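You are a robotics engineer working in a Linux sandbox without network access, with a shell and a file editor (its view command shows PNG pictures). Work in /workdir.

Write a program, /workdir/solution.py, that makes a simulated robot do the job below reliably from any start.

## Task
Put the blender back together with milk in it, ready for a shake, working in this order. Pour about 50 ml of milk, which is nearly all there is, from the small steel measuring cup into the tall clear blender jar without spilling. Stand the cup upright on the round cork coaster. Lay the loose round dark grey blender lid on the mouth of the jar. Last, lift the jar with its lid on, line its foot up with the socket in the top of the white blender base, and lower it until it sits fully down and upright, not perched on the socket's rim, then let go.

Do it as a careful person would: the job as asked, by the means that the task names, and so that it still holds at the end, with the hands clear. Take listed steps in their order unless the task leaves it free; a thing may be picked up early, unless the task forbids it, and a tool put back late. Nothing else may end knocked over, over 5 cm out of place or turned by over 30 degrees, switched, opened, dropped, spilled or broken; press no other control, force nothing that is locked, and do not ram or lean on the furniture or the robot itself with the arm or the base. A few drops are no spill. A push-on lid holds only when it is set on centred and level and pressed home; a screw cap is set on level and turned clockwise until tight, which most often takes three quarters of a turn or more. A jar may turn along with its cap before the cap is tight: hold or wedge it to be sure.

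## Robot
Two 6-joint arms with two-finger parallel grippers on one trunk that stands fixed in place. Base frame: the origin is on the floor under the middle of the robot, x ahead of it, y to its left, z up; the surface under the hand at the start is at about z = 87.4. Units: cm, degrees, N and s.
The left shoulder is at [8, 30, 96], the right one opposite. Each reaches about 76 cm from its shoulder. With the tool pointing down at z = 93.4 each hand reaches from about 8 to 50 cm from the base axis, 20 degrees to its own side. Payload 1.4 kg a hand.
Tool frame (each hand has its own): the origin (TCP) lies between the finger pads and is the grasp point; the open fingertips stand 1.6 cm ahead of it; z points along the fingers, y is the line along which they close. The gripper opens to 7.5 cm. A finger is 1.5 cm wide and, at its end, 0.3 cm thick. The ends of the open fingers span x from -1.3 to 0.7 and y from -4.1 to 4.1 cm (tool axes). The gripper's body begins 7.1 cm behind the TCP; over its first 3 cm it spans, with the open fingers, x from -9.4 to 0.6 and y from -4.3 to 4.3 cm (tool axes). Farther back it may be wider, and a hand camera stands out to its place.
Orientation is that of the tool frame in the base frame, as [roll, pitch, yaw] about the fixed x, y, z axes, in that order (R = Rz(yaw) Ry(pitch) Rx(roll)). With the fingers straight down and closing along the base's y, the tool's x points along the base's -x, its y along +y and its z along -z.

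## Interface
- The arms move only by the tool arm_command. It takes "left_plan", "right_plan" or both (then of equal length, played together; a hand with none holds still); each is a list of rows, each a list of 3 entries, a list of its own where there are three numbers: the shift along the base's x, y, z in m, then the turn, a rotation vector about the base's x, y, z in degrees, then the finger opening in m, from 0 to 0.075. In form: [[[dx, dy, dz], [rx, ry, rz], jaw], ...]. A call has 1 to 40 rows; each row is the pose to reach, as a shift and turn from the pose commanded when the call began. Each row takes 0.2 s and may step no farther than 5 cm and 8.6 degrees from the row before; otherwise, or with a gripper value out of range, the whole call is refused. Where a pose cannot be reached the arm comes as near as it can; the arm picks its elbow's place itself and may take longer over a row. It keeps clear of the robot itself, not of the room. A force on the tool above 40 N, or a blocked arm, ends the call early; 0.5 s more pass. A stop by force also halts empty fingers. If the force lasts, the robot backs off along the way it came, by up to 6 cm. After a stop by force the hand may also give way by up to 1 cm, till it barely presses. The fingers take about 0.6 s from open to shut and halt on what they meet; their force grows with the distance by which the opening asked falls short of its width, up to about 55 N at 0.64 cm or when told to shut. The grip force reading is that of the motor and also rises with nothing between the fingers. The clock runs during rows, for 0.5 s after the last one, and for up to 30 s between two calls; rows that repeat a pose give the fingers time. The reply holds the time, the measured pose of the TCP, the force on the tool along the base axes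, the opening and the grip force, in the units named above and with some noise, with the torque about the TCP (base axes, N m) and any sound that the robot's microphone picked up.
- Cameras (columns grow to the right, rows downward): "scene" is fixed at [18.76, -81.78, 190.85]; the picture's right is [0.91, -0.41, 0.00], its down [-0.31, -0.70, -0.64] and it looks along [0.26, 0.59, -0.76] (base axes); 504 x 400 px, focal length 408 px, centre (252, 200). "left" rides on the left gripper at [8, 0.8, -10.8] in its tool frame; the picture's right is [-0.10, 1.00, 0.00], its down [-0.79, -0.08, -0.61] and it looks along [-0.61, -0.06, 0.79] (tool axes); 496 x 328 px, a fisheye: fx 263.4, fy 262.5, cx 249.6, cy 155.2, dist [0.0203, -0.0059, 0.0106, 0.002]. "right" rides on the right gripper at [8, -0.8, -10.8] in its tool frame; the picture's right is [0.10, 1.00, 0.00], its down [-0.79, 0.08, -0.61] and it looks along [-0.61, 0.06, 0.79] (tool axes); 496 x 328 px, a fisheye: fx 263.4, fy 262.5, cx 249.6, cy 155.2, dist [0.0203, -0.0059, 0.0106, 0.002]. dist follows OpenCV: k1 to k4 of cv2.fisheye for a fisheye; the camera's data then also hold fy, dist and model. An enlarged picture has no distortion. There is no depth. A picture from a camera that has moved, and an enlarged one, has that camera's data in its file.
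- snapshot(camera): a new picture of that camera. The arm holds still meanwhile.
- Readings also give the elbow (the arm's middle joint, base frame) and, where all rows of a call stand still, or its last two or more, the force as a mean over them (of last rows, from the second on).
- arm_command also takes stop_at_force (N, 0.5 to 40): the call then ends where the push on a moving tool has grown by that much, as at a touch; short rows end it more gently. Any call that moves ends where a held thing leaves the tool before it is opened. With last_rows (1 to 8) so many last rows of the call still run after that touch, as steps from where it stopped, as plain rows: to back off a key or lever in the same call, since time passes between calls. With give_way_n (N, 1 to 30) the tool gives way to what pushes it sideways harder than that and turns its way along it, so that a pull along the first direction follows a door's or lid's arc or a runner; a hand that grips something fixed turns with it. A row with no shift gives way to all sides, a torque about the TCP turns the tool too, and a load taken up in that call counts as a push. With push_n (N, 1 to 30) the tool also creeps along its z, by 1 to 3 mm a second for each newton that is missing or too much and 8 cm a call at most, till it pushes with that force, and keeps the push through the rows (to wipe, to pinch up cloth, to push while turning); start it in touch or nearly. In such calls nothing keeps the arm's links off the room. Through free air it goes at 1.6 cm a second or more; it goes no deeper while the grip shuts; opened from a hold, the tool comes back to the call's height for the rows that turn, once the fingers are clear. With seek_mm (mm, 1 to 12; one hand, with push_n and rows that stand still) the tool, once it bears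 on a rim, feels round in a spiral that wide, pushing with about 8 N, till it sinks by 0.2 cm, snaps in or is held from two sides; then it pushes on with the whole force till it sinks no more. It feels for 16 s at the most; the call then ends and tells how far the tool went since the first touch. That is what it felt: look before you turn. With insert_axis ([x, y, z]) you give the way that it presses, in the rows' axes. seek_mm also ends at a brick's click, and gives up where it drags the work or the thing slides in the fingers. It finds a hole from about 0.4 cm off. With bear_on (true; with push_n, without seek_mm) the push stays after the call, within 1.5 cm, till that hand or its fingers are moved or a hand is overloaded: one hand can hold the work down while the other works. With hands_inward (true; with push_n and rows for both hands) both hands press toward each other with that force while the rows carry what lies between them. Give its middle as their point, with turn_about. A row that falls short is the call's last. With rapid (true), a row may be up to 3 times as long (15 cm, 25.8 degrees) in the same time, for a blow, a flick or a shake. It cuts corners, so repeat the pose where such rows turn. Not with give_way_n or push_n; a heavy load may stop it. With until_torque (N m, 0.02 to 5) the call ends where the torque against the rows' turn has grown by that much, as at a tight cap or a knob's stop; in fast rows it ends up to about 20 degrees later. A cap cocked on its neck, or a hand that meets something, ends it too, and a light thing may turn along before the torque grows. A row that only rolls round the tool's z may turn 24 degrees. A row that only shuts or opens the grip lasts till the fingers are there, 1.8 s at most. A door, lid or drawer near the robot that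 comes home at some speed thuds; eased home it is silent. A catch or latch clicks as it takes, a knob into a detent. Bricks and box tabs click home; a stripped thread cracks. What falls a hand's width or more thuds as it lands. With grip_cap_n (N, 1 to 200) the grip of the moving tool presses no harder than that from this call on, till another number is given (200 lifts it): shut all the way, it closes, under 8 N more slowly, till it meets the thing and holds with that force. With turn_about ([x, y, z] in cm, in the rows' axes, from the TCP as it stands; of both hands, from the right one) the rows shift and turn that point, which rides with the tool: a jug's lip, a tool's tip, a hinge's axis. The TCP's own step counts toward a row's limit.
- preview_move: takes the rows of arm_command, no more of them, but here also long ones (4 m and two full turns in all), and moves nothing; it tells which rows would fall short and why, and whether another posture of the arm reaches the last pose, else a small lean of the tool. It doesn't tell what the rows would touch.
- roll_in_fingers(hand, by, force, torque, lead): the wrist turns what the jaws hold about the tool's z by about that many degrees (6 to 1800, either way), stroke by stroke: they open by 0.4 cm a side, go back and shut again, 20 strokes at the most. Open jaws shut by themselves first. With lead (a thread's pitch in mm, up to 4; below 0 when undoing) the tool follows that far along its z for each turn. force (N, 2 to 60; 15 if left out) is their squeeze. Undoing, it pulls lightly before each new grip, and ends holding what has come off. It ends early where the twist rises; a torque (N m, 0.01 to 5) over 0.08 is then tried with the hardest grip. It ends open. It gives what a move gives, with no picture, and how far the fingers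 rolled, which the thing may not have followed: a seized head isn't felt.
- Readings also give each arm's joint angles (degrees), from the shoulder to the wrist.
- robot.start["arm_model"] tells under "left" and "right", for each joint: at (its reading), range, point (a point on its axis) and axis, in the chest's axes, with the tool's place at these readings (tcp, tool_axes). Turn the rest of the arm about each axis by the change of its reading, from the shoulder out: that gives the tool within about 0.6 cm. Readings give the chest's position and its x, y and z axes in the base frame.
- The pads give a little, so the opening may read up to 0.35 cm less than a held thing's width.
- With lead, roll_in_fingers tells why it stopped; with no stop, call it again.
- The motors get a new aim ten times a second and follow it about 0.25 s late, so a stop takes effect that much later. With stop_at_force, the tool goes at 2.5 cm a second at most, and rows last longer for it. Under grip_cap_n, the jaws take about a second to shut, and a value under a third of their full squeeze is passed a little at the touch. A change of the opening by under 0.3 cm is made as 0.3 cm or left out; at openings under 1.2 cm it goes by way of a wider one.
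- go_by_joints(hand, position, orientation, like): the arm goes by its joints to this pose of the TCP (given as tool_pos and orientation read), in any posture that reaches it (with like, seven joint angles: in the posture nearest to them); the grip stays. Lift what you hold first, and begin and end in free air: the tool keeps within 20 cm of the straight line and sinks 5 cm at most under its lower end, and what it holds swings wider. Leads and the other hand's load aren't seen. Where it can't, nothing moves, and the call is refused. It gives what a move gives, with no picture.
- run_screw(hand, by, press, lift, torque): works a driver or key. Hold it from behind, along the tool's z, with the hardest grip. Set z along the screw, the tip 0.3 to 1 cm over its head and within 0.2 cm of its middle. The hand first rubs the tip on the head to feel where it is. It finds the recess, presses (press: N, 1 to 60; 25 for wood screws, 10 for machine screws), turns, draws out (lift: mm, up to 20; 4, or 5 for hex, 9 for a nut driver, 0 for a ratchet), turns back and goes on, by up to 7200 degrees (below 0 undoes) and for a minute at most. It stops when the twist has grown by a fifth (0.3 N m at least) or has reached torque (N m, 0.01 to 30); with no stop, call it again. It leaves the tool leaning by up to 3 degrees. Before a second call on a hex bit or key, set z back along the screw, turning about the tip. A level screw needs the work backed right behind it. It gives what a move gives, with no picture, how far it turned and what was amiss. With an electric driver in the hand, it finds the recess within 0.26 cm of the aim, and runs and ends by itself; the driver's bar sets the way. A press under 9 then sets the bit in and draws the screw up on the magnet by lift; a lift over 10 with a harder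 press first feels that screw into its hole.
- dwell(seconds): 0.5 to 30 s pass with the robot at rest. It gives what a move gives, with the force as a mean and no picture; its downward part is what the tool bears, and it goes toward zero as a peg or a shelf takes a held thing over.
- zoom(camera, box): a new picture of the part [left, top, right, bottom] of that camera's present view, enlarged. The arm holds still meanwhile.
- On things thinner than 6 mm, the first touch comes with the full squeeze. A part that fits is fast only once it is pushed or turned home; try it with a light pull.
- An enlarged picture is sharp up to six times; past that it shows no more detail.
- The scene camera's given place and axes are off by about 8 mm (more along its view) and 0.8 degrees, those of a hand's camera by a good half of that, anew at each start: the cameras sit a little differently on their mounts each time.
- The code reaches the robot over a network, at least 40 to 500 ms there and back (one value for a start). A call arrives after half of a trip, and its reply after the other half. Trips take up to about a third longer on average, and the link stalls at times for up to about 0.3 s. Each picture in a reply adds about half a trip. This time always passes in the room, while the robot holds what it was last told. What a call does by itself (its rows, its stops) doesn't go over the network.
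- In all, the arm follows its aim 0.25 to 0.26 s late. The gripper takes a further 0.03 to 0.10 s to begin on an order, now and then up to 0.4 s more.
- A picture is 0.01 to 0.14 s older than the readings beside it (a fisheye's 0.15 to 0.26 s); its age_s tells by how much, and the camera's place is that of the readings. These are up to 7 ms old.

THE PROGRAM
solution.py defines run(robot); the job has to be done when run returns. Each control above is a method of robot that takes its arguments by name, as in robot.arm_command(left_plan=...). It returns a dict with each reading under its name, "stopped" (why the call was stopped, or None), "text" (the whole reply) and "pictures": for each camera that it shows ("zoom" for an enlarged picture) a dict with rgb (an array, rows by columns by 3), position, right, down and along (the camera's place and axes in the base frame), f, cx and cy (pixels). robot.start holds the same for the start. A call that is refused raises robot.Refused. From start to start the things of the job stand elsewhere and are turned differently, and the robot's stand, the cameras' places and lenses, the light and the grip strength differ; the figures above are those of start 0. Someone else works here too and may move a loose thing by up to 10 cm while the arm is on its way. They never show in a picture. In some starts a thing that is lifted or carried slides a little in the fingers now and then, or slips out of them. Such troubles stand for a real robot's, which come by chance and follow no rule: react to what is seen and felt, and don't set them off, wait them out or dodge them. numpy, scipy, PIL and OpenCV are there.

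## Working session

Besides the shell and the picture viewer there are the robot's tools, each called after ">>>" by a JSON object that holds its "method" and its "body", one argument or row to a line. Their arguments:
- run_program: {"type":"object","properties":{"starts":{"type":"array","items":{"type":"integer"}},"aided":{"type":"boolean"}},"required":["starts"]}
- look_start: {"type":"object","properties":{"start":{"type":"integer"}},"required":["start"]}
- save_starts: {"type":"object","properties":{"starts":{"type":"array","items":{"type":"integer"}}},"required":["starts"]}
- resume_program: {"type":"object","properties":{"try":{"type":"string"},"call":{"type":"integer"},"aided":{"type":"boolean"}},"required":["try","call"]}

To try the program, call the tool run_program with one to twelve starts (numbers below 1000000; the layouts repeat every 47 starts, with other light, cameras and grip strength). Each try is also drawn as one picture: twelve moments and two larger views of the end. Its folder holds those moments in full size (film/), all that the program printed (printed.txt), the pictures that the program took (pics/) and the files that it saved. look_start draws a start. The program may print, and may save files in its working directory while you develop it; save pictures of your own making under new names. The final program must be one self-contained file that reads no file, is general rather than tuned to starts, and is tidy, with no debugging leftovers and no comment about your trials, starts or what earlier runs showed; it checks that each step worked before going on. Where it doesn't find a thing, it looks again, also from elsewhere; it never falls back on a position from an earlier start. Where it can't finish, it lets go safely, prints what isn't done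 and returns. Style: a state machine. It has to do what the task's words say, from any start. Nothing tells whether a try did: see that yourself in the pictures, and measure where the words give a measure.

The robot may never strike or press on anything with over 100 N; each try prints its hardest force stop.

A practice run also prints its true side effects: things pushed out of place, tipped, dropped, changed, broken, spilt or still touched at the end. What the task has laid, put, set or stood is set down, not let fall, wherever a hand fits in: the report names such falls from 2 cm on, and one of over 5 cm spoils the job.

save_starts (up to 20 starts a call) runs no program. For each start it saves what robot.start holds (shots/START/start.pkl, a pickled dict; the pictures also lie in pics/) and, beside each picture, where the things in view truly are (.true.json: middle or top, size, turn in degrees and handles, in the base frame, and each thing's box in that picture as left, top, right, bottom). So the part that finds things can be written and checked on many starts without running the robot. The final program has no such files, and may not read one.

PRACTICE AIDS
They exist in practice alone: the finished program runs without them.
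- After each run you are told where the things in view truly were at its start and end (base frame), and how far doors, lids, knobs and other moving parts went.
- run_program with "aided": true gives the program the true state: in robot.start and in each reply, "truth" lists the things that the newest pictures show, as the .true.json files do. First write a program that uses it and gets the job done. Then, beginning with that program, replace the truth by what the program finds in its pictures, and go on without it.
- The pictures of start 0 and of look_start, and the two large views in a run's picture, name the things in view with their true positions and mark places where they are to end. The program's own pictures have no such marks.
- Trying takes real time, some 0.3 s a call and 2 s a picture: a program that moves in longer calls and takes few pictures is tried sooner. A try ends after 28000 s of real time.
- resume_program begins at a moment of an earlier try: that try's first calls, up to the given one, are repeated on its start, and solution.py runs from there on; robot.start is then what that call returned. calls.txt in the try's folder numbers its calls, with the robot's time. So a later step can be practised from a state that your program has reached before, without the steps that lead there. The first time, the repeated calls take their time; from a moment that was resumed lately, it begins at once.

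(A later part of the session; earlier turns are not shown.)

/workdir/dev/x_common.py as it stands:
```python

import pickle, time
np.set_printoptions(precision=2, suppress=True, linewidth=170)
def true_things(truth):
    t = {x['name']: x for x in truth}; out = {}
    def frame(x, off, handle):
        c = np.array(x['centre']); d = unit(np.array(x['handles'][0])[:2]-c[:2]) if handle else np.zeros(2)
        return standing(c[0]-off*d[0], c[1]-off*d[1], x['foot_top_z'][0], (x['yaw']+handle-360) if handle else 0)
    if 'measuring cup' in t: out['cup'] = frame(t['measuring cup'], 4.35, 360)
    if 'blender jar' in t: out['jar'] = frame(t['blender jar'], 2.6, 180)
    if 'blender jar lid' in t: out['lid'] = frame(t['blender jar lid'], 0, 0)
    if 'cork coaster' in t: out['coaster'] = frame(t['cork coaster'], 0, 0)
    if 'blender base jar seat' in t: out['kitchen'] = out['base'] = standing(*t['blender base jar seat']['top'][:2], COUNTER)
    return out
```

```bash
cd /workdir; cat src/p70_senses.py
```

```text
# ---------------------------------------------------------------- moving about and looking

# T is the pose of the thing in the tool's frame.
Held = namedtuple("Held", "name arm grip T")


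class Moved(Trouble):
    """A thing is no longer where it was seen."""


class Askew(Trouble):
    """A thing has turned so far in the fingers that it has to be taken anew."""


class Lost(Trouble):
    """A thing is seen nowhere, by any camera."""


class Body:
    """Both arms and the three cameras, with what is known of the things."""

    STRIPS = [(50, -46), (50, -13), (50, 20)]
    SIGHT = unit(np.array([0, -0.25, 1.0]))

    def __init__(self, robot):
        self.robot, self.rng = robot, np.random.default_rng(0)
        self.arms = [Arm(robot, hand) for hand in SIDE]
        self.scene = View(robot.start["pictures"]["scene"])
        self.things, self.held, self.calibrated = {}, None, False
        # Things that have left their places, and those that only a hand's camera has seen.
        self.lost, self.unwatched = set(), set()

    def other(self, arm):
        return self.arms[arm is self.arms[0]]

    def free_arms(self):
        return [arm for arm in self.arms if not self.held or arm is not self.held.arm]

    def held_pose(self):
        return self.held.arm.tool() @ self.held.T

    def in_way_of(self, arm):
        """Balls of the other arm and of what it holds."""
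        balls = self.other(arm).balls()
        if self.held and self.held.arm is not arm:
            return np.vstack([balls, moved_balls(self.held_pose(), SKIN[self.held.name])])
        return balls

    def travel(self, arm, path, step, angle, pauses=()):
        """Follows a path. Before it, and at some distances from its end, it looks whether anything has moved."""
        left = np.linalg.norm(path[:, :3, 3] - path[-1, :3, 3], axis=1)
        for leg in np.split(path, sorted({np.argmax(left < far) for far in pauses if left[0] > far + 3})):
            self.watch()
            arm.follow(leg, step, angle)

    def reach(self, arm, postures, pauses=()):
        """Goes to the first of the postures to which there is a way; tells whether there was one."""
        for q in postures[:3]:
            path = arm.route(q, self.things, self.in_way_of(arm), self.rng)
            if path is not None:
                self.travel(arm, path, 4.5, 8.0, pauses)
                return True
        return False

    def go(self, arm, q, pauses=()):
        if not self.reach(arm, [q, q], pauses):
            raise Trouble(f"there is no free way for the {arm.hand} arm")

    def park(self, *arms):
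        for arm in arms or self.free_arms():
            if np.abs(arm.q - PARKED).max() > 5:
                self.go(arm, PARKED)

    def viewpoints(self, arm, name, T, distances, slopes):
        """Free postures from which the hand's camera sees a thing, nearest first."""
        middle, radius = bounds(name, T)
        low, high = [-130, -15, -50, distances[0]], [130, 80, 50, distances[1]]
        heading, lean, roll, far = self.rng.uniform(low, high, (8000, 4)).T
        cameras = (pose(pointing(heading, lean, roll)) @ arm.mount)[:, :3, :3]
        sight = cameras @ self.SIGHT
        eyes, slope = middle - far[:, None] * sight, -np.degrees(np.arcsin(sight[:, 2]))
        q = arm.joints(pose(cameras, eyes) @ inv(arm.mount))
        fine = np.flatnonzero((arm.room(q) > 8) & (slope > slopes[0]) & (slope < slopes[1]))[:600]
        rays = np.linspace(np.c_[eyes[fine], np.ones(len(fine))], np.r_[middle, radius / 3], 14, axis=1)[:, :11]
        clear = np.minimum(room_gap(rays, without(self.things, name, "coaster"), worktop=False),
                           ball_gap(rays, self.other(arm).balls())) > 0
        fine = fine[clear & (arm.gap(q[fine], arm.jaw, self.things, self.in_way_of(arm)) > 3.5)]
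        cost = np.linalg.norm(q[fine] - arm.q, axis=1) - 3 * np.minimum(arm.room(q[fine]), 20) + 3 * far[fine]
        return q[fine[np.argsort(cost)]]

    def post(self, arm, name, T, distances, slopes):
        """Brings a hand's camera to where it sees a thing. Gives the arm, or None if it does not get there."""
        return arm if self.reach(arm, self.viewpoints(arm, name, T, distances, slopes)) else None

    def enlarged(self, camera, wide, *regions):
        """The part of a camera's wide view that holds some balls, each a middle and a radius."""
        uv = wide.project(np.vstack([middle + radius * DIRECTIONS for middle, radius in regions]))
        span = np.clip(np.ptp(uv, axis=0), wide.size / 6, wide.size)
        low = np.clip((uv.min(0) + uv.max(0) - span) / 2, 0, wide.size - span)
        reply = self.robot.zoom(camera=camera, box=[int(c) for c in np.r_[low, low + span]])
        view = View(reply["pictures"]["zoom"])
        view.T = wide.T @ inv(wide.given) @ view.given
        return view

    def strips(self):
        return [self.enlarged("scene", self.scene, (np.array([x, y, COUNTER + 2]), 22)) for x, y in self.STRIPS]

    def hand_view(self, arm):
        return View(self.robot.snapshot(camera=arm.hand)["pictures"][arm.hand], arm.camera())

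    def look_at(self, view, name, T):
        """The edges of a view, without those of the arms and the other things in front of a thing."""
        things = {**self.things, self.held.name: self.held_pose()} if self.held else self.things
        covers = [moved_balls(at, COVERS[other]) for other, at in without(things, name).items() if other in COVERS]
        balls = np.vstack([arm.balls() for arm in self.arms] + covers)
        far = np.linalg.norm(balls[:, :3] - view.eye, axis=1)
        return Look(view, balls[(far > balls[:, 3] + 1.5) & (far < np.linalg.norm(bounds(name, T)[0] - view.eye) + 4)])

    def looks(self, name, T, reach=2.0, hand=None, helper=None):
        """Looks at a thing by the scene camera, the camera of the working hand and, enlarged, that of a helper."""
        region = bounds(name, T, reach)
        views = [self.enlarged("scene", self.scene, region)]
        if hand:
            views.append(self.hand_view(hand))
        if helper:
            views.append(self.enlarged(helper.hand, self.hand_view(helper), region))
        return [self.look_at(view, name, T) for view in views]

    def gone(self):
        """The things that are missing from their places, though these can be seen."""
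        things = without(self.things, "kitchen", *self.lost, *self.unwatched)
        if not things:
            return []
        overview = self.enlarged("scene", self.scene, *(bounds(*thing) for thing in things.items()))
        return [name for name, T in things.items()
                if missing([self.look_at(overview, name, T)], name, T) and missing(self.looks(name, T), name, T)]

    def watch(self):
        gone = self.gone()
        if gone:
            raise Moved(f"the {gone[0]} has moved")

    def note(self, name, T):
        self.things[name] = T
        self.lost.discard(name)
        self.unwatched.discard(name)

    def refine(self, name, **cameras):
        """Measures a known thing afresh; tells whether it is seen about where it was."""
        T, (body, handle) = self.things[name], OUTLINES[name]
        looks = self.looks(name, T, **cameras)
        T = polish(looks, whole(name), T, T, [0.4, 0.4, 0, 0, 0, 0 if handle is None else 1.5])
        seen = score(looks, body, T) > LEAST[name][0]
        if seen:
            self.note(name, T)
        return seen

    def taken(self, name, T):
        """Whether another thing is known to stand at a place."""
        others = without(self.things, name, "kitchen", *self.lost)
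        return any(apart(T, at) < 6 and {name, other} != {"cup", "coaster"} for other, at in others.items())

    def spot(self, name, T, reach, helper=None):
        """Notes where a thing stands, and how it is turned, if it is seen within reach of T; tells whether it is."""
        looks, outline = self.looks(name, T, reach, helper=helper)[-1:], whole(name)
        T, sure = fit_standing(looks, name, T, reach)
        if self.taken(name, T):
            return False
        if reach > 4:
            return sure > 0.7 and self.spot(name, T, 0.8, helper)
        if not self.calibrated:
            # The camera's pose is uncertain, so the thing may seem to lean, or to be nearer or farther.
            frame = pose(looks[0].view.T[:3, :3], bounds(name, T)[0])
            seeming = polish(looks, outline, T, frame, [0.2, 0.2, 2.0, 1.0, 1.0, 0.7])
            sure = max(sure, score(looks, outline, seeming) / LEAST[name][0])
        if sure >= 1:
            self.note(name, T)
        return sure >= 1

    def see_askew(self, name, **cameras):
        """Measures a thing that may sit too high or tilted on another; tells whether it is seen."""
        T, outline = self.things[name], whole(name)
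        looks = self.looks(name, T, 4.0, **cameras)
        spread = np.array([0.2, 0.2, 0.15, 1.0, 1.0, 0 if OUTLINES[name][1] is None else 2.0])
        guesses = ((T, 1), (T, 4), (shifted(T, SOCKET_DEPTH * UP), 4))
        fits = np.array([polish(looks, outline, guess, guess, wider * spread) for guess, wider in guesses])
        best = fits[(matched(looks, outline, fits)[0] - [0, 0.03, 0.05]).argmax()]
        seen = score(looks, outline, best) > LEAST[name][0]
        if len(looks) == 1:
            # One camera hardly tells how far away the thing is.
            sight = unit(bounds(name, best)[0] - self.scene.eye)
            best = shifted(best, np.clip((T - best)[:3, 3] @ sight, -2, 2) * sight)
        if seen:
            self.note(name, best)
        return seen

    def spot_near(self, name):
        T = self.things[name]
        return self.see_askew(name) if T[2, 3] > COUNTER + 1 else self.spot(name, T, 12)

    def candidates(self, name):
        """The likeliest places for a thing anywhere on the counter."""
        if name == "base":
            views = [self.enlarged("scene", self.scene, (np.array([76, -22, COUNTER + 16]), 26))]
            spans = (60, 92), (-50, 5)
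        else:
            views, spans = self.strips(), ((30, 72), (-70, 45))
        looks = [self.look_at(view, name, standing(60, 0, COUNTER)) for view in views]
        x, y = (np.arange(*span, 0.3) for span in spans)
        places = best_places(looks, OUTLINES[name][0][::3], standing(0, 0, COUNTER), x, y, 12)
        fits = [fit_standing(looks, name, T, 0.5) for T in places if not self.taken(name, T)]
        return [T for T, _ in sorted(fits, key=lambda fit: -fit[1])[:3]]

    def look_closely(self, name, T):
        """Looks for a thing around T with the hands' cameras; tells whether it is seen."""
        for arm in sorted(self.free_arms(), key=lambda a: -SIDE[a.hand] * T[1, 3]):
            if self.post(arm, name, T, (35, 50), (45, 80)) or self.post(arm, name, T, (40, 70), (20, 45)):
                seen = self.spot(name, T, 12, arm)
                if seen:
                    self.unwatched.add(name)
                self.park(arm)
                if seen:
                    return True
        return False

    def find(self, name):
        """Finds a thing that is not in hand: where it was, near there, anywhere, and then with the hands' cameras."""
        if self.held and self.held.name == name:
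            return
        if name in self.things:
            if self.refine(name) or name in self.lost and self.spot_near(name):
                return
            self.park()
            if self.refine(name) or self.spot_near(name):
                return
        self.lost.add(name)
        self.park()
        guesses = self.candidates(name)
        if any(self.spot(name, T, 1.5) for T in guesses):
            return
        sweep = [standing(48, y, COUNTER) for y in (-45, -25, -5, 15)] * (name != "base")
        places = ([self.things[name]] if name in self.things else []) + guesses[:1] + sweep
        if not any(self.look_closely(name, T) for T in places):
            raise Lost(f"the {name} is not to be found")

    def calibration_postures(self, arm, count):
        """Postures that show the counter to the hand's camera and differ as much as may be."""
        q = self.rng.uniform(JOINT_LOW, JOINT_HIGH, (60000, 6))
        q[:, 0] = self.rng.uniform(-25, 55, len(q))
        q = q[joint_room(q) > 12]
        C = arm.camera(q)
        sight, high = C[:, :3, :3] @ self.SIGHT, C[:, 2, 3] - COUNTER
        x, y, _ = (C[:, :3, 3] - sight * (high / sight[:, 2])[:, None] - self.things["kitchen"][:3, 3]).T
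        q = q[(sight[:, 2] < -0.55) & (high > 15) & (x > -34) & (x < -18) & (y > -25) & (y < 45)]
        q = q[arm.gap(q, WIDE, self.things) > 5.5]
        chosen = [q[0]]
        while len(chosen) < count:
            chosen.append(q[cdist(q / q.std(0), chosen / q.std(0)).min(1).argmax()])
        return chosen

    def sight_counter(self, arm, counter, found):
        """Adds to found pictures of the counter from many postures, each located on the counter's map."""
        for _ in range(3):
            if len(found) >= 6:
                break
            todo = self.calibration_postures(arm, 8)
            while todo and len(found) < 8:
                if self.reach(arm, [todo.pop(cdist([arm.q], todo).argmin())]):
                    view = self.hand_view(arm)
                    match = counter.locate(view)
                    if match:
                        some = self.rng.permutation(len(match[0]))[:60]
                        found.append((arm, arm.q, view, match[0][some], match[1][some]))
        self.park(arm)
        if len(found) < 4:
            raise Trouble(f"the {arm.hand} camera does not recognise the counter")
```

```bash
cd /workdir; cat src/p80_hands.py
```

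```text
# ---------------------------------------------------------------- taking, carrying and putting down

# Weight in N and the place of its centre.
LOADS = {"cup": (1.2, [1, 0, 2]), "lid": (1.0, [0, 0, 1.3]),
         "jar": (5.5, [0.5, 0, 9]), "closed jar": (6.4, [0.5, 0, 11])}
# What a thing is meant to rest on, and how high that is.
RESTS = {"cup": ("coaster", COASTER_TOP), "lid": ("jar", LID_ON_JAR[2, 3]), "closed jar": ("base", SOCKET_FLOOR)}
# Shifts and turns of a thing in the fingers, in the tool's axes: the usual ones and those when it swings round.
SLIDE, SWING = np.array([0.25, 0.12, 0.25, 1.2, 3.0, 1.2]), np.array([1.5, 0.5, 1.0, 10.0, 25.0, 5.0])
PAUSES = (24, 11)
# Centimetres a row at which a thing is carried.
PACE = {"cup": 1.5, "lid": 2.0, "jar": 2.5, "closed jar": 2.5}


class Hands(Body):
    """Handles one thing at a time."""

    def __init__(self, robot):
        super().__init__(robot)
        self.failed_grips, self.misses, self.way_out = [], 0, None

    def plan(self, name, finish_with, finish_from=lambda poses: np.zeros(len(poses))):
        T = self.held_pose() if self.held else self.things[name]

        def usable(arm, grip):
            if self.held:
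                return 0.0 if arm is self.held.arm and grip is self.held.grip else np.inf
            failures = sum(arm is a and grip is g for a, g in self.failed_grips)
            return grip_strain(arm, grip, T[None], without(self.things, name))[0] + 1.0 * failures

        pairs = list(product(self.arms, GRIPS[name])) + ([(self.held.arm, self.held.grip)] if self.held else [])
        move = plan_move(name, T, pairs, self.things, finish_with, finish_from, usable)
        if not np.isfinite(move.cost):
            raise Trouble(f"no grip on the {name} leads to its goal")
        return move

    def make(self, name, move):
        """Takes the thing if need be, and puts it down where the move says; tells whether it is now in hand."""
        if not self.held:
            self.take(name, move.arm, move.grip)
        if move.place is not None:
            self.set_down(move.place)
        return self.held is not None

    def see_from(self, arm, name):
        """The pose of a thing as the hand that waits before it has to go by; where in doubt, by its camera alone."""
        T, turning = self.things[name], 0 if OUTLINES[name][1] is None else 1.5
        both = self.looks(name, T, hand=arm)
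        for looks, spread, enough in ((both, [0.3, 0.3, 0.15], 0.8), (both[1:], [0.4, 0.4, 0.4], 1.1)):
            seen = polish(looks, whole(name), T, T, spread + [0, 0, turning])
            shares = [score(looks, part, seen) / least for part, least in zip(OUTLINES[name], LEAST[name])]
            if min(shares[-1], np.mean(shares)) > enough * 0.8 ** self.misses:
                return seen
        self.look_again(name)
        raise Moved(f"the {name} is not where the hand went for it")

    def look_again(self, name):
        """Measures a thing that a hand has missed, for it has either moved or been seen wrongly."""
        self.misses += 1
        self.park()
        self.spot_near(name)
        if self.things[name][2, 3] < COUNTER + 1:
            self.look_closely(name, self.things[name])

    def take(self, name, arm, grip):
        self.park(self.other(arm))
        arm.set_jaw(grip.jaw)
        planned = self.things[name]
        self.failed_grips.append((arm, grip))
        self.go(arm, arm.joints(planned @ shifted(grip.T, grip.back)), PAUSES)
        T = self.see_from(arm, name)
        self.way_out = arm, T[:3, :3] @ grip.back, grip.jaw
        arm.settle(T @ shifted(grip.T, grip.back), 0.2)
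        arm.follow([T @ shifted(grip.T, 0.25 * grip.back)], 1.5)
        arm.follow([T @ grip.T], 0.8)
        arm.settle(T @ grip.T)
        arm.set_jaw(0)
        if not grip.widths[0] < arm.width < grip.widths[1]:
            self.withdraw()
            self.look_again(name)
            raise Trouble(f"the fingers did not close on the {name} as they should")
        self.held, self.misses, self.way_out = Held(name, arm, grip, inv(arm.tool()) @ T), 0, None
        del self.things[name]
        self.lift(shifted(T, LIFT * UP))
        self.check_grip()
        self.hold_at(shifted(T, LIFT * UP))
        self.failed_grips.pop()

    def holds(self):
        return self.held.arm.width > 0.6 * self.held.grip.widths[0]

    def feel_held(self):
        if not self.holds():
            raise Trouble(f"the {self.held.name} has slipped out of the fingers")

    def see_held(self, helper=None):
        """Measures how the thing sits in the fingers, for it may have slid."""
        self.feel_held()
        name, arm, _, _ = self.held
        T, outline = self.held_pose(), whole(name)
        looks = self.looks(name, T, hand=None if helper else arm, helper=helper)
        fits = np.array([polish(looks, outline, T, arm.tool(), wider * SLIDE) for wider in (1, 2, 4)])
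        best = fits[(matched(looks, outline, fits)[0] - [0, 0.01, 0.03]).argmax()]
        if score(looks, outline, best) < 0.8 * LEAST[name][0]:
            fits = np.array([best, search_widely(looks, outline, T, arm.tool(), SWING)])
            best = fits[(agreement(looks, outline, fits) - [0, 0.15]).argmax()]
        if score(looks, outline, best) > 0.7 * LEAST[name][0]:
            self.held = self.held._replace(T=inv(arm.tool()) @ best)

    def check_grip(self, helper=None):
        """Looks at the held thing; if it has slid far, the plans have to be made anew for the grip as it now is."""
        self.see_held(helper)
        name, _, grip, T = self.held
        slide, turned_by = T @ grip.T, angle_between(inv(T), grip.T)
        if np.linalg.norm(slide[:3, 3]) > 2.0 or turned_by > 7:
            self.held = self.held._replace(grip=regripped(grip, inv(T)))
            raise (Askew if turned_by > 18 else Moved)(f"the {name} has slid in the fingers")

    def watch(self):
        super().watch()
        if self.held:
            self.check_grip()

    def bring(self, *poses, step=1.0, angle=2.5, touching=False):
        """Moves the held thing straight through some poses."""
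        self.held.arm.follow([T @ inv(self.held.T) for T in poses], step, angle, touching)
        self.feel_held()

    def hold_at(self, T):
        self.held.arm.settle(T @ inv(self.held.T), 0.15 + 0.015 * self.held.arm.load[3])

    def carry(self, goal):
        """Takes the held thing around all obstacles to a pose, as upright as it is there.

        Where there is such a way, it stays over the counter and does not pass over the floor.
        """
        name, arm, _, in_tool = self.held
        self.park(self.other(arm))
        now, lean, others = self.held_pose(), inv(upright(goal)) @ goal, self.in_way_of(arm)
        start = shifted(upright(now) @ lean, np.clip(0.4 * angle_between(now, upright(now) @ lean) - 1, 0, 8) * UP)
        heading = heading_of(upright(now))
        room = min(arm.room(arm.joints(np.array([start, goal]) @ inv(in_tool))).min() - 0.5, -3)

        def tools(states):
            return standing(*states.T) @ lean @ inv(in_tool)

        def gap_of(states):
            q, skin = arm.joints(tools(states)), moved_balls(standing(*states.T) @ lean, SKIN[name])
            gaps = [arm.gap(q, arm.width, self.things, others), room_gap(skin, self.things),
                    ball_gap(skin, others) - 2, box_distance(skin[..., :3], TRUNK).min(-1),
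                    ball_gap(skin, arm.balls(q)[:, -len(UPPER_BALLS):])]
            return np.where((arm.room(q) > room) & (states[:, 0] > least_x), np.minimum.reduce(gaps), -99)

        short = wrapped(heading_of(upright(goal)) - heading)
        inside = min(start[0, 3], goal[0, 3], self.things["kitchen"][0, 3] + COUNTER_EDGE + 7) - 0.5
        for change, least_x in product((short, short - 360 * np.sign(short)), (inside, inside - 4, -np.inf)):
            states = find_route(np.r_[start[:3, 3], heading], np.r_[goal[:3, 3], heading + change],
                                np.array([1, 1, 1, 4.0]), np.array([9, 10, 9, 25.0]), gap_of, self.rng)
            if states is not None:
                self.travel(arm, tools(states), PACE[name], 2 * PACE[name], PAUSES)
                return self.watch()
        raise Trouble(f"there is no free way for the {name}")

    def hover(self, T, helper=None):
        """Holds the thing exactly at a pose, going by how it is seen to sit in the fingers."""
        for _ in range(3):
            self.check_grip(helper)
            near = self.held.arm.miss(T @ inv(self.held.T)) < 0.6
            self.hold_at(T)
            if near:
                return

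    def lift(self, T):
        weight, centre = LOADS[self.held.name]
        self.held.arm.bear(weight, placed(self.held.T, [centre])[0])
        self.bring(T, step=0.8)

    def lower(self, T):
        """Lowers the thing to where it should rest and lets its support take the weight."""
        self.bring(shifted(T, -0.2 * UP), step=0.3)
        self.held.arm.bear(0)
        if self.held_pose()[2, 3] - T[2, 3] > 1.0:
            self.lift(shifted(T, LIFT * UP))
            raise Trouble(f"the {self.held.name} came to rest too high")

    def feel_down(self, poses, height):
        """Slides the held thing through the poses until it has sunk below a height."""
        for T in poses:
            if self.held_pose()[2, 3] > height:
                self.bring(T, step=0.4, angle=1.0, touching=True)

    def resting(self, name, T):
        """Where a thing comes to stand that leaves the hand at T."""
        under, height = RESTS.get(name, (None, 0))
        on_it = under in self.things and apart(T, self.things[under]) < 3
        heading = 0 if OUTLINES[name][1] is None else heading_of(upright(T))
        return standing(T[0, 3], T[1, 3], COUNTER + on_it * height, heading)

    def let_go(self):
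        name, arm, grip, _ = self.held
        self.things[name], self.held = self.resting(name, self.held_pose()), None
        self.way_out = arm, regripped(grip, arm.tool()).back, grip.jaw
        self.withdraw()

    def withdraw(self):
        """Opens the hand that is at a thing and draws it back."""
        (arm, way, jaw), self.way_out = self.way_out, None
        arm.relax()
        arm.set_jaw(jaw)
        arm.follow([shifted(arm.tool(), way)], 1.2)

    def right_jar(self):
        """Rights a jar that leans on the edge of its foot, by letting it turn in a light grip."""
        arm = self.held.arm
        arm.set_jaw(0, LIGHT_GRIP)
        try:
            for _ in range(8):
                T = self.held_pose()
                if tilt_of(T) < 10:
                    break
                T = T @ rocking(-T[2, :3], -min(tilt_of(T), 8))
                T[2, 3] = COUNTER + FOOT * np.sin(np.radians(tilt_of(T)))
                arm.follow([pose(arm.tool(arm.meant)[:3, :3], (T @ inv(self.held.T))[:3, 3])], 0.5, touching=True)
                self.held = self.held._replace(T=inv(arm.tool()) @ T)
                self.see_held()
        finally:
            arm.set_jaw(0)
        if tilt_of(self.held_pose()) > 14:
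            raise Trouble("the jar does not come upright")

    def set_down(self, T):
        name, arm, _, _ = self.held
        self.carry(shifted(T, LIFT * UP))
        self.hover(shifted(T, LIFT * UP))
        self.hold_at(shifted(T, 0.7 * UP))
        self.lower(T)
        if tilt_of(T) > 5:
            self.right_jar()
        self.let_go()
        if not self.refine(name, hand=arm):
            self.find(name)

    def put_aside(self):
        """Stands the held thing on the nearest free place that the hand reaches."""
        name, arm, grip, _ = self.held
        angles = (0, 10, 20, 30, 40) if "jar" in name else (0,)
        places, costs = map(np.concatenate, zip(*(leaning_places(name, arm, grip, self.things, a) for a in angles)))
        costs += apart(places, self.held_pose()) / 10
        if not np.isfinite(costs).any():
            raise Trouble(f"there is no free place for the {name}")
        self.failed_grips.append((arm, grip))
        self.set_down(places[(costs + self.rng.random(len(costs))).argmin()])
```

```bash
cd /workdir; cat src/p90_job.py; cat dev/mk.sh dev/x_log.py
```

```text
# ---------------------------------------------------------------- the job

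# Millilitres; the last ones run so slowly that they stay in the cup.
WANTED_MILK, LEAST_MILK, SLOW_MILK = 50.0, 44.0, 5.5
MOST_TROUBLES = 24


class Job(Hands):
    """A state machine: each state is a method that does one step, checks it and names the next."""

    def __init__(self, robot):
        super().__init__(robot)
        self.counter, self.sightings = None, {hand: [] for hand in SIDE}
        self.milk, self.poured, self.pours, self.tipped = None, None, 0, False
        self.troubles, self.troubles_in_hand = 0, 0

    def run(self):
        state, last_tries = self.survey, 3
        while state:
            try:
                state = state()
            except (Trouble, self.robot.Refused) as trouble:
                print(f"{state.__name__}: {trouble}")
                self.troubles += 8 if isinstance(trouble, Lost) else 1
                self.troubles_in_hand += 4 if isinstance(trouble, Askew) else 1
                self.troubles_in_hand *= self.held is not None
                if self.troubles < MOST_TROUBLES:
                    state = self.recover
                else:
                    state, last_tries = self.give_up if last_tries else None, last_tries - 1
        left = [step for step, done in self.steps().items() if not done]
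        print("Not done: " + "; ".join(left) if left else "The blender is ready.")

    def rests_in_place(self, name, within, lean):
        """Whether a thing was last seen to rest on what it is meant for."""
        under, height = RESTS[name]
        if name not in self.things or under not in self.things or name in self.lost:
            return False
        T, under = self.things[name], self.things[under]
        return apart(T, under) < within and abs(T[2, 3] - under[2, 3] - height) < 0.8 and tilt_of(T) < lean

    def steps(self):
        closed = "closed jar" in self.things or bool(self.held) and self.held.name == "closed jar"
        return {"pour the milk": self.tipped,
                "stand the cup on the coaster": self.rests_in_place("cup", 1.3, 5.0),
                "lay the lid on the jar": closed,
                "seat the jar in the base": self.rests_in_place("closed jar", 1.0, 4.0)}

    def next_step(self):
        """The first state whose work is still to do; a thing that it has no use for is put aside first."""
        if not self.calibrated:
            return self.calibrate if "kitchen" in self.things else self.survey
        tipped, cup_stands, closed, seated = self.steps().values()
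        if not tipped:
            state, name = self.take_cup, "cup"
        elif not cup_stands:
            state, name = self.stand_cup, "cup"
        elif self.poured is None:
            state, name = self.check_milk, None
        elif not closed:
            lid_waits = "lid" in self.things and self.things["lid"][2, 3] < COUNTER + 1
            state, name = (self.place_jar, "jar") if lid_waits else (self.take_lid, "lid")
        else:
            state, name = (self.inspect, None) if seated else (self.take_jar, "closed jar")
        return self.free_hand if self.held and (self.held.name != name or self.troubles_in_hand > 3) else state

    def survey(self):
        for arm in self.arms:
            if arm.tool()[2, 3] < COUNTER + 5:
                arm.follow([shifted(arm.tool(), [-2, 0, 14])])
        self.park()
        self.counter = CounterMap(self.strips())
        self.find("base")
        self.things["kitchen"] = self.things["base"]
        return self.calibrate

    def calibrate(self):
        """Finds the errors of the arms and the cameras, so that all agree on where things are."""
        for name in ("jar", "cup", "lid", "coaster"):
            self.find(name)
        for arm in self.arms:
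            self.sight_counter(arm, self.counter, self.sightings[arm.hand])
        T = true_cameras(self.scene, self.arms, sum(self.sightings.values(), []))
        for name, old in self.things.items():
            self.things[name] = standing(*self.scene.ground(old[:3, 3], T), heading_of(old))
        self.scene.T, self.calibrated = T, True
        for name in without(self.things, "kitchen"):
            self.find(name)
        self.things["kitchen"] = self.things["base"]
        return self.next_step()

    def measure_milk(self):
        """Millilitres in the standing cup, seen from two sides where a hand can get there."""
        self.find("cup")
        cup = self.things["cup"]
        for arm in sorted(self.arms, key=lambda a: -SIDE[a.hand] * cup[1, 3]):
            self.park(self.other(arm))
            helper = self.post(arm, "cup", cup, (22, 40), (42, 58))
            self.watch()
            milk = milk_seen(self.looks("cup", cup, 0.0, helper=helper), cup)
            if milk is not None:
                return milk
        raise Trouble("the level of the milk cannot be seen")

    def take_cup(self):
        def finish_with(arm, grip):
            to_coaster = min(coaster_strain(arm, grip, self.things).min(), MOVE_COST + 1)
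            return pour_strain(arm, grip, self.things).min() + to_coaster

        if self.milk is None:
            self.milk = self.measure_milk()
        self.find("cup")
        self.find("jar")
        if pour_strain_at(self.arms, self.things, self.things["jar"][None])[0] > 2 * MOVE_COST:
            return self.free_hand if self.held else self.fetch_jar
        return self.pour if self.make("cup", self.plan("cup", finish_with)) else self.take_cup

    def fetch_jar(self):
        """Brings a jar that stands too far off to where the milk can be poured into it."""
        def finish_from(jars):
            return shortfall(-pour_strain_at(self.arms, self.things, jars), 0, -MOVE_COST, -MOVE_COST)

        self.make("jar", self.plan("jar", lambda arm, grip: min(self.seating_cost(arm, grip), 3.0), finish_from))
        return self.next_step()

    def pour(self):
        """Tips the cup just so far that it keeps what is not wanted."""
        _, arm, grip, _ = self.held
        jar, heading = self.things["jar"], HEADINGS[easiest(pour_strain(arm, grip, self.things))]
        self.carry(pouring(jar, grip, heading, 0))
        kept = self.milk - WANTED_MILK - SLOW_MILK - 3 * self.pours
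        onset, last = tilt_that_leaves(self.milk + 15), tilt_that_leaves(kept) if kept > 2 else MOST_TILT
        self.bring(*pouring(jar, grip, heading, np.linspace(0, onset, 8)), angle=5.0)
        self.watch()
        self.bring(*pouring(jar, grip, heading, np.linspace(onset, last - 5, 12)), angle=2.0)
        self.see_held()
        self.hold_at(pouring(jar, grip, heading, last))
        self.robot.dwell(seconds=6)
        self.tipped, self.poured, self.pours = True, None, self.pours + 1
        self.bring(*pouring(jar, grip, heading, np.linspace(last, 0, 12)), angle=5.0)
        return self.stand_cup

    def stand_cup(self):
        if not self.held:
            self.find("cup")
            self.find("coaster")
        if self.make("cup", self.plan("cup", lambda arm, grip: coaster_strain(arm, grip, self.things).min())):
            costs = coaster_strain(self.held.arm, self.held.grip, self.things)
            self.set_down(coaster_places(self.things)[easiest(costs)])
            self.find("coaster")
            if not self.steps()["stand the cup on the coaster"]:
                raise Trouble("the cup stands off the middle of the coaster")
        return self.next_step()

    def check_milk(self):
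        left = self.measure_milk()
        self.poured = self.milk - left
        print(f"About {self.poured:.0f} of {self.milk:.0f} ml are in the jar.")
        self.tipped = self.poured > LEAST_MILK or left < 6 or self.pours > 2
        return self.next_step()

    def seating_cost(self, arm, grip):
        return seat_strain(arm, grip, self.things, self.scene.eye).min()

    def place_jar(self):
        """Stands the jar where the lid can be laid on it and from where it can be lifted onto the base."""
        self.find("jar")
        move = self.plan("jar", self.seating_cost, lambda jars: lid_strain_at(self.arms, self.things, jars))
        if move.place is not None:
            self.make("jar", move)
            return self.place_jar
        return self.free_hand if self.held else self.take_lid

    def take_lid(self):
        self.find("lid")
        self.find("jar")
        move = self.plan("lid", lambda arm, grip: lid_strain(arm, grip, self.things, self.things["jar"]).min())
        return self.lay_lid if self.make("lid", move) else self.take_lid

    def lay_lid(self):
        _, arm, grip, _ = self.held
        best = easiest(lid_strain(arm, grip, self.things, self.things["jar"]))
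        above = shifted(lid_places(self.things["jar"])[best], LIFT * UP)
        self.carry(above)
        for aside in (0, -0.35, 0.35, 0):
            self.lift(above)
            self.refine("jar")
            place = dipping(arm, lid_places(self.things["jar"])[best], 0, aside, 0, 0)
            self.dip_lid(place)
            if self.held_pose()[2, 3] < place[2, 3] + 0.14:
                break
        self.let_go()
        self.refine("jar")
        if not (self.see_askew("lid", hand=arm) and self.rests_in_place("lid", 0.6, 2.0)):
            self.things["lid"] = upright(self.things["lid"])
            raise Trouble("the lid does not lie flat on the jar")
        del self.things["lid"]
        self.things["closed jar"] = self.things.pop("jar")
        return self.next_step()

    def dip_lid(self, place):
        """Dips the near edge of the lid into the jar's mouth, draws it to the wall, and lets the far edge down."""
        arm = self.held.arm
        self.hover(dipping(arm, place, 0.6, 0, LIFT))
        self.bring(dipping(arm, place, 0.6, 0, 0.7), dipping(arm, place, -0.5, 0, 0.7), step=0.3)
        self.bring(dipping(arm, place, -0.5, 0, -0.1, 0), step=0.3, angle=1.0, touching=True)
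        self.lower(place)

    def take_jar(self):
        self.find("closed jar")
        self.refine("base")
        return self.seat_jar if self.make("closed jar", self.plan("closed jar", self.seating_cost)) else self.take_jar

    def seat_jar(self):
        _, arm, grip, _ = self.held
        seat = seat_places(self.things)[easiest(seat_strain(arm, grip, self.things, self.scene.eye))]
        self.carry(before_seat(arm, seat))
        helper = self.post_at_socket(self.other(arm))
        for ahead, aside in ((0.9, 0), (1.3, 0), (1.1, 0.6), (1.1, -0.6)):
            self.hover(dipping(arm, seat, ahead, aside, OVER_RIM), helper)
            self.ease_in(seat, ahead, aside)
            self.see_held(helper)
            if self.held_pose()[2, 3] < seat[2, 3] + 1.2 and apart(self.held_pose(), seat) < 1.5:
                arm.bear(0)
                self.let_go()
                return self.inspect
            self.bring(dipping(arm, seat, 0, 0, OVER_RIM + 0.7), step=0.5, touching=True)
        raise Trouble("the jar's foot does not enter the socket")

    def ease_in(self, seat, ahead, aside):
        """Dips the near edge of the foot into the socket, draws it back till it drops, and rights the jar."""
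        arm, floor = self.held.arm, seat[2, 3]
        self.bring(dipping(arm, seat, ahead, aside, SOCKET_DEPTH - 0.5), dipping(arm, seat, ahead - 0.5, aside, -1.0),
                   step=0.4)
        self.feel_down([dipping(arm, seat, back, 0.7 * (-1) ** i, -1.0)
                        for i, back in enumerate(np.arange(ahead - 0.8, -1.2, -0.3))], floor + 1.7)
        self.feel_down([dipping(arm, seat, back, 0, -1.0, 0) for back in (0, -0.4, 0.4, 0)], floor + 0.4)

    def post_at_socket(self, arm):
        """Brings a hand's camera level with the socket and makes it agree with the scene camera on where that is."""
        base, outline = self.things["base"], whole("base")
        if not self.post(arm, "base", base, (30, 70), (8, 30)):
            return None
        looks = self.looks("base", base, helper=arm)[1:]
        seen = polish(looks, outline, base, base, [0.4, 0.4, 0.4, 0, 0, 0])
        if score(looks, outline, seen) < 0.6 * LEAST["base"][0]:
            return None
        arm.errors[6:9] += (base - seen)[:3, 3]
        return arm

    def inspect(self):
        """With the hands clear, looks whether all still holds."""
        self.park()
        self.find("cup")
        self.find("coaster")
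        if not self.see_askew("closed jar"):
            self.find("closed jar")
        if not all(self.steps().values()):
            raise Trouble("not everything is in its place")

    def free_hand(self):
        self.put_aside()
        self.troubles_in_hand = 0
        return self.next_step()

    def back_off(self):
        """Takes the hand away from a thing that it does not hold, and a held thing off its support."""
        if self.held and not self.holds():
            if not self.pours:
                self.milk = None
            self.let_go()
        elif self.way_out:
            self.withdraw()
        elif self.held and room_gap(moved_balls(self.held_pose(), SKIN[self.held.name]), self.things) < 0.5:
            self.lift(shifted(self.held_pose(), LIFT * UP))

    def recover(self):
        self.back_off()
        gone = self.gone()
        self.lost.update(gone)
        for name in gone:
            self.find(name)
        return self.next_step()

    def give_up(self):
        self.back_off()
        self.lost.update(self.gone())
        if self.held:
            self.put_aside()
        self.park()


def run(robot):
    Job(robot).run()
#!/bin/bash
cd /workdir; cat src/p*.py dev/x_log.py > solution.py; [ -n "$1" ] && echo "RESUME='/workdir/runs/$1'" >> solution.py; [ -n "$2" ] && cat dev/$2 >> solution.py; python -m py_compile solution.py

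import pickle, time, os
np.set_printoptions(precision=2, suppress=True, linewidth=170)
LOG=open('log.txt','w'); DUMP=[]; CLOCK=[0,0]; T0=time.time(); PICS=[0]
def log(*a): print('%4.0f #%d'%tuple(CLOCK),*a,file=LOG,flush=True)
_print=print
def print(*a,**k):
    _print(*a,**k)
    if 'file' not in k: log('PRINT',*a)
def fmt(T): return '(%.2f,%.2f,%.2f h%.1f t%.1f)'%(*T[:3,3],heading_of(T),tilt_of(T))
class Spy:
    def __init__(s, robot): s.r=robot; s.start=robot.start; s.Refused=robot.Refused; s.truth={x['name']:x for x in robot.start.get('truth',[])}
    def __getattr__(s, k):
        def f(**kw):
            r=getattr(s.r,k)(**kw); CLOCK[1]+=1; PICS[0]+=k in('zoom','snapshot')
            if 'time_s' in r: CLOCK[0]=r['time_s']; s.force={h:r.get(h+'_grip_force') for h in SIDE}
            if r.get('stopped'): log('STOPPED',k,r['stopped'])
            for line in r.get('text','').split('\n'):
                if 'sound' in line.lower() or 'hear' in line.lower(): log('SOUND',line[:200])
            for x in r.get('truth',[]): s.truth[x['name']]=x
            return r
        return f
NAMES={'jar':'blender jar','closed jar':'blender jar','cup':'measuring cup','lid':'blender jar lid','coaster':'cork coaster','base':'blender base jar seat'}
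def tru(name):
    x=JOB.robot.truth.get(NAMES[name])
    return '' if not x else 'TRUE %s y%s t%s z%s'%(x.get('centre',x.get('top')),x.get('yaw'),x.get('tilt'),x.get('foot_top_z',[0])[0])
def dump(kind,name,looks,T):
    views=[dict({k:v for k,v in l.view.__dict__.items() if k!='grey'},free=np.packbits(l.free>0)) for l in looks]
    pickle.dump(dict(kind=kind,name=name,views=views,T=T,truth=dict(JOB.robot.truth),things=dict(JOB.things),tool=[a.tool() for a in JOB.arms]),open('look%03d.pkl'%len(DUMP),'wb')); DUMP.append(kind); return 'L%d'%(len(DUMP)-1)
def each(looks,o,T): return np.array([score([l],o,T) for l in looks])
def wrap(cls,name,before=None,after=None):
    f=getattr(cls,name)
    def g(self,*a,**k):
        if before: before(self,*a,**k)
        r=f(self,*a,**k)
        if after: after(self,r,*a,**k)
        return r
    g.__name__=name; setattr(cls,name,g)
_fit=fit_standing
def fit_standing(looks,name,T,reach):
    F,sure=_fit(looks,name,T,reach)
    if reach!=0.5: log('fit',name,fmt(F),'d',(F-T)[:2,3],'sure %.2f'%sure,*[each(looks,o,F) for o in OUTLINES[name] if o is not None],tru(name),dump('fit',name,looks,F))
    return F,sure
_looks=Body.looks
def looks_(self,*a,**k):
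    self.last_looks=_looks(self,*a,**k); return self.last_looks
Body.looks=looks_
def b_held(self,*a): self.before=self.held_pose()
def a_held(self,r,*a):
    T=self.held_pose(); n=self.held.name; L=self.last_looks
    log('held',n,fmt(T),'d',(T-self.before)[:3,3],turn_between(self.before,T).round(1),each(L,whole(n),T),'w',self.held.arm.width,'F',self.robot.force[self.held.arm.hand],tru(n),dump('held',n,L,T))
wrap(Hands,'see_held',b_held,a_held)
def b_ref(self,n,**k): self.before=self.things[n]
for _k in('refine','see_askew'): wrap(Body,_k,b_ref,lambda s,r,n,_k=_k,**k: log(_k,n,bool(r),fmt(s.things[n]),'d',(s.things[n]-s.before)[:3,3],each(s.last_looks,OUTLINES[n][0],s.things[n]),tru(n),dump(_k,n,s.last_looks,s.things[n])))
_missing=missing
def missing(looks,n,T):
    r=_missing(looks,n,T)
    if r: log('missing?',n,matched(looks,OUTLINES[n][0],T[None],0.06)[:,0],tru(n),dump('missing',n,looks,T))
    return r
def gname(name,g):
    if 'jar' in name: return 'b%.0f/l%.0f/z%.0f'%(wrapped(bearing(g.T[:3,2])-180),np.degrees(np.arccos(-g.T[2,2])),g.T[2,3])
    return ('rim' if g.cost>=2 else 'hdl')+'%.0f'%np.degrees(np.arccos(-g.T[2,2]))
wrap(Hands,'plan',None,lambda s,m,n,*a: log('plan',n,'%.1f'%m.cost,m.arm.hand,gname(n,m.grip),None if m.place is None else fmt(m.place)))
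wrap(Hands,'lower',None,lambda s,r,T: log('lowered',(s.held_pose()-T)[:3,3]))
wrap(Arm,'set_jaw',None,lambda s,r,j,*a: j or log('closed',s.width,'F',s.robot.force[s.hand]))
wrap(Hands,'see_from',None,lambda s,r,a,n: log('see_from',n,fmt(r),'d',(r-s.things[n])[:3,3],*[each(s.last_looks,o,r) for o in OUTLINES[n] if o is not None],dump('from',n,s.last_looks,r)))
wrap(Hands,'look_again',lambda s,n: log('look_again',n,dump('again',n,s.last_looks,s.things[n])))
def b_sock(s,a): s.before_errors=a.errors.copy()
wrap(Job,'post_at_socket',b_sock,lambda s,r,a: log('helper',bool(r),(a.errors-s.before_errors)[6:9],'eye',a.camera()[:3,3].round(),'base',fmt(s.things['base']),each(s.last_looks,whole('base'),s.things['base']),dump('base','base',s.last_looks,s.things['base'])))
wrap(Job,'calibrate',None,lambda s,r: [log('cal',a.hand,len(s.sightings[a.hand]),a.errors.round(1)) for a in s.arms])
wrap(Job,'measure_milk',None,lambda s,r: log('milk %.1f'%r,[round(float(milk_seen([l],s.things['cup']) or -1),1) for l in s.last_looks],dump('milk','cup',s.last_looks,s.things['cup'])))
def save_job(self,name):
    d={k:v for k,v in self.__dict__.items() if k not in('survey','robot','arms','counter','sightings','held','way_out','failed_grips','last_looks','scene')}
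    d['_arms']=[{k:v for k,v in a.__dict__.items() if k!='robot'} for a in self.arms]; d['_views']=[self.scene.__dict__]
    h=self.held; d['_held']=h and (h.name,self.arms.index(h.arm),tuple(h.grip),h.T); d['_state']=name; d['_clock']=list(CLOCK)
    pickle.dump(d,open('state%d.pkl'%CLOCK[1],'wb'))
def enter(name):
    def f(self):
        if self.calibrated and name not in('recover','give_up'): self.arms[0].by_rows([self.arms[0].aim]); save_job(self,name)
        log('==',name,'real %.0f cpu %.0f pics %d'%(time.time()-T0,time.process_time(),PICS[0]))
    return f
for n in 'survey calibrate take_cup fetch_jar pour stand_cup check_milk place_jar take_lid lay_lid take_jar seat_jar inspect recover free_hand give_up'.split(): wrap(Job,n,enter(n))
RESUME=None
def run(robot):
    global JOB
    spy=Spy(robot)
    if not RESUME: JOB=Job(spy); return JOB.run()
    d=pickle.load(open(RESUME,'rb')); JOB=Job(spy) if 0 else Job.__new__(Job); JOB.robot=spy
    def made(cls,x): o=cls.__new__(cls); o.__dict__.update(x); return o
    JOB.arms=[made(Arm,dict(a,robot=spy)) for a in d.pop('_arms')]; JOB.scene=made(View,d.pop('_views')[0])
    h=d.pop('_held'); JOB.held=h and Held(h[0],JOB.arms[h[1]],Grip(*h[2]) if isinstance(h[2],tuple) else GRIPS[h[0]][h[2]],h[3]); JOB.way_out=None; JOB.failed_grips=[]; JOB.misses=0
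    state=d.pop('_state'); CLOCK[:]=d.pop('_clock'); JOB.__dict__.update(d); JOB.survey=getattr(JOB,state); JOB.run()
```

```bash
cd /workdir; ls runs | grep 061; d=$(ls -d runs/061*509); ls $d | head -20; sed -n 30,52p $d/calls.txt | cut -c1-330; cat dev/lib.py | head -60
```

```text
061_start496
061_start503
061_start504
061_start505
061_start506
061_start507
061_start508
061_start509
061_start510
061_start511
061_start512
061_start513
calls.txt
film
film.png
log.txt
look000.pkl
look001.pkl
look002.pkl
look003.pkl
look004.pkl
look005.pkl
look006.pkl
look007.pkl
look008.pkl
look009.pkl
look010.pkl
look011.pkl
look012.pkl
look013.pkl
look014.pkl
look015.pkl
30 72.9 s snapshot
31 74.1 s zoom
32 76.4 s arm_command
33 76.7 s snapshot
34 78.0 s zoom
35 80.7 s arm_command
36 81.0 s snapshot
37 82.3 s zoom
38 83.8 s go_by_joints
39 84.9 s go_by_joints
40 86.0 s go_by_joints
41 87.2 s go_by_joints
42 88.4 s go_by_joints
43 89.5 s go_by_joints
44 90.5 s go_by_joints
45 91.6 s go_by_joints
46 94.3 s go_by_joints
47 95.5 s go_by_joints
48 95.9 s zoom
49 96.5 s zoom
50 97.3 s zoom
51 97.9 s zoom
52 98.5 s zoom
import glob, sys, pickle, json, os, time
exec(''.join(open(f).read() for f in sorted(glob.glob('/workdir/src/p*.py'))), globals())
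np.set_printoptions(precision=2, suppress=True, linewidth=170)
def load(s): return pickle.load(open(f'/workdir/shots/{s}/start.pkl','rb'))
def truth(s): return {x['name']:x for x in json.load(open(f'/workdir/shots/{s}/pics/000_scene.true.json'))['things']}
def tile(ims,n,path='/workdir/dev/a.png'):
    ims=list(ims); h=max(i.shape[0] for i in ims); w=max(i.shape[1] for i in ims)
    ims=[np.dstack([i]*3) if i.ndim==2 else i for i in ims]
    ims=[cv2.copyMakeBorder(i,0,h-i.shape[0],0,w-i.shape[1],0) for i in ims]
    while len(ims)%n: ims.append(ims[0]*0)
    cv2.imwrite(path,np.vstack([np.hstack(ims[i:i+n]) for i in range(0,len(ims),n)])[...,::-1])
def mkview(d):
    v=View.__new__(View); v.__dict__.update(d); return v
def data(s,run='029'):
    d=pickle.load(open(f'/workdir/runs/{run}_start{s}/data.pkl','rb')); return d['th'],[mkview(x) for x in d['strips']],{k:mkview(x) for k,x in d['views'].items()}
SS=[0,2,5,8,11,12,17,19,23,27,31,38]
def small(im,f): return cv2.resize(im,None,fx=f,fy=f,interpolation=cv2.INTER_AREA)
def draw(view,outline,T,f=2,col=(255,0,0),im=None):
    im=cv2.resize(view.rgb,None,fx=f,fy=f,interpolation=cv2.INTER_CUBIC) if im is None else im
    X=placed(T,outline[:,:3]); way=outline[:,3:6]@T[:3,:3].T; te=(view.eye-T[:3,3])@T[:3,:3]-outline[:,:3]
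    sh=((te*outline[:,6:9]).sum(-1)>=0)&((te*outline[:,9:12]).sum(-1)>=0); X=silhouette(X,way,outline[:,12:13],view.eye)
    for u,v in (view.project(X)[sh]+0.5)*f-0.5: cv2.circle(im,(int(u*16),int(v*16)),12,col,-1,cv2.LINE_AA,4)
    return im
exec(open('/workdir/dev/x_common.py').read())
class FakeRobot:
    def __init__(s,start): s.start=start
def layout(s):
    st=load(s); arms=[Arm(FakeRobot(st),h) for h in ('right','left')]
    return true_things(json.load(open(f'/workdir/shots/{s}/pics/000_scene.true.json'))['things']),arms,np.array(st['pictures']['scene']['position'])
def fmt(T): return '(%.0f,%.0f,%.0f)'%(T[0,3],T[1,3],heading_of(T))
def gname(name,g):
    if name=='jar': return 'b%.0f/l%.0f/z%.0f'%(wrapped(bearing(g.T[:3,2])-180),np.degrees(np.arccos(-g.T[2,2])),g.T[2,3])
    return ('rim' if g.cost>=2 else 'hdl')+'%.0f'%np.degrees(np.arccos(-g.T[2,2]))
def getlook(run,i):
    d=pickle.load(open(f'/workdir/runs/{run}/look{i:03d}.pkl','rb')); d['looks']=[]
    for x in d['views']:
        v=mkview(x); l=Look(v); l.free=(x['free'] if x['free'].ndim==2 else np.unpackbits(x['free'])[:l.free.size].reshape(l.free.shape)).astype(np.float32); d['looks'].append(l)
    return d
def overlay(l,o,T,f=1.3,im=None,col=(255,0,0)):
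    if im is None:
        im=l.view.rgb.copy(); im[l.free==0,2]=np.minimum(im[l.free==0,2].astype(int)+50,255); im=cv2.resize(im,None,fx=f,fy=f,interpolation=cv2.INTER_CUBIC)
    return draw(l.view,o,T,f,col,im)
def getjob(path):
    d=pickle.load(open('/workdir/runs/'+path,'rb')); J=Job.__new__(Job); J.robot=None
    def made(cls,x): o=cls.__new__(cls); o.__dict__.update(x); return o
    J.arms=[made(Arm,dict(a,robot=None)) for a in d.pop('_arms')]; J.scene,*J.strips=[made(View,v) for v in d.pop('_views')]
    h=d.pop('_held'); J.held=h and Held(h[0],J.arms[h[1]],Grip(*h[2]) if isinstance(h[2],tuple) else GRIPS[h[0]][min(h[2],len(GRIPS[h[0]])-1)],h[3]); J.way_out=None; J.failed_grips=[]; J.__dict__.update(d); return J
def getpic(run,n):
    f=glob.glob(f'/workdir/runs/{run}/pics/{n:03d}_*.png')[0]; p=json.load(open(f[:-3]+'json')); p['rgb']=cv2.imread(f)[...,::-1]; return View(p),f[:-4].split('_')[-1]
def rebuilt(run,J,name,nz,nh):
    z,_=getpic(run,nz); z.T=J.scene.T@inv(J.scene.given)@z.given
    h,hand=getpic(run,nh); arm=[a for a in J.arms if a.hand==hand][0]
    for a in J.arms: a.q=PARKED.copy()*1.0
    arm.q=inverse(hand,h.T@inv(arm.mount)); arm.width={'cup':4.6,'lid':6.8}.get(name,3.6); h.T=arm.camera()
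    return [J.look_at(v,name,J.things[name]) for v in (z,h)],arm
```

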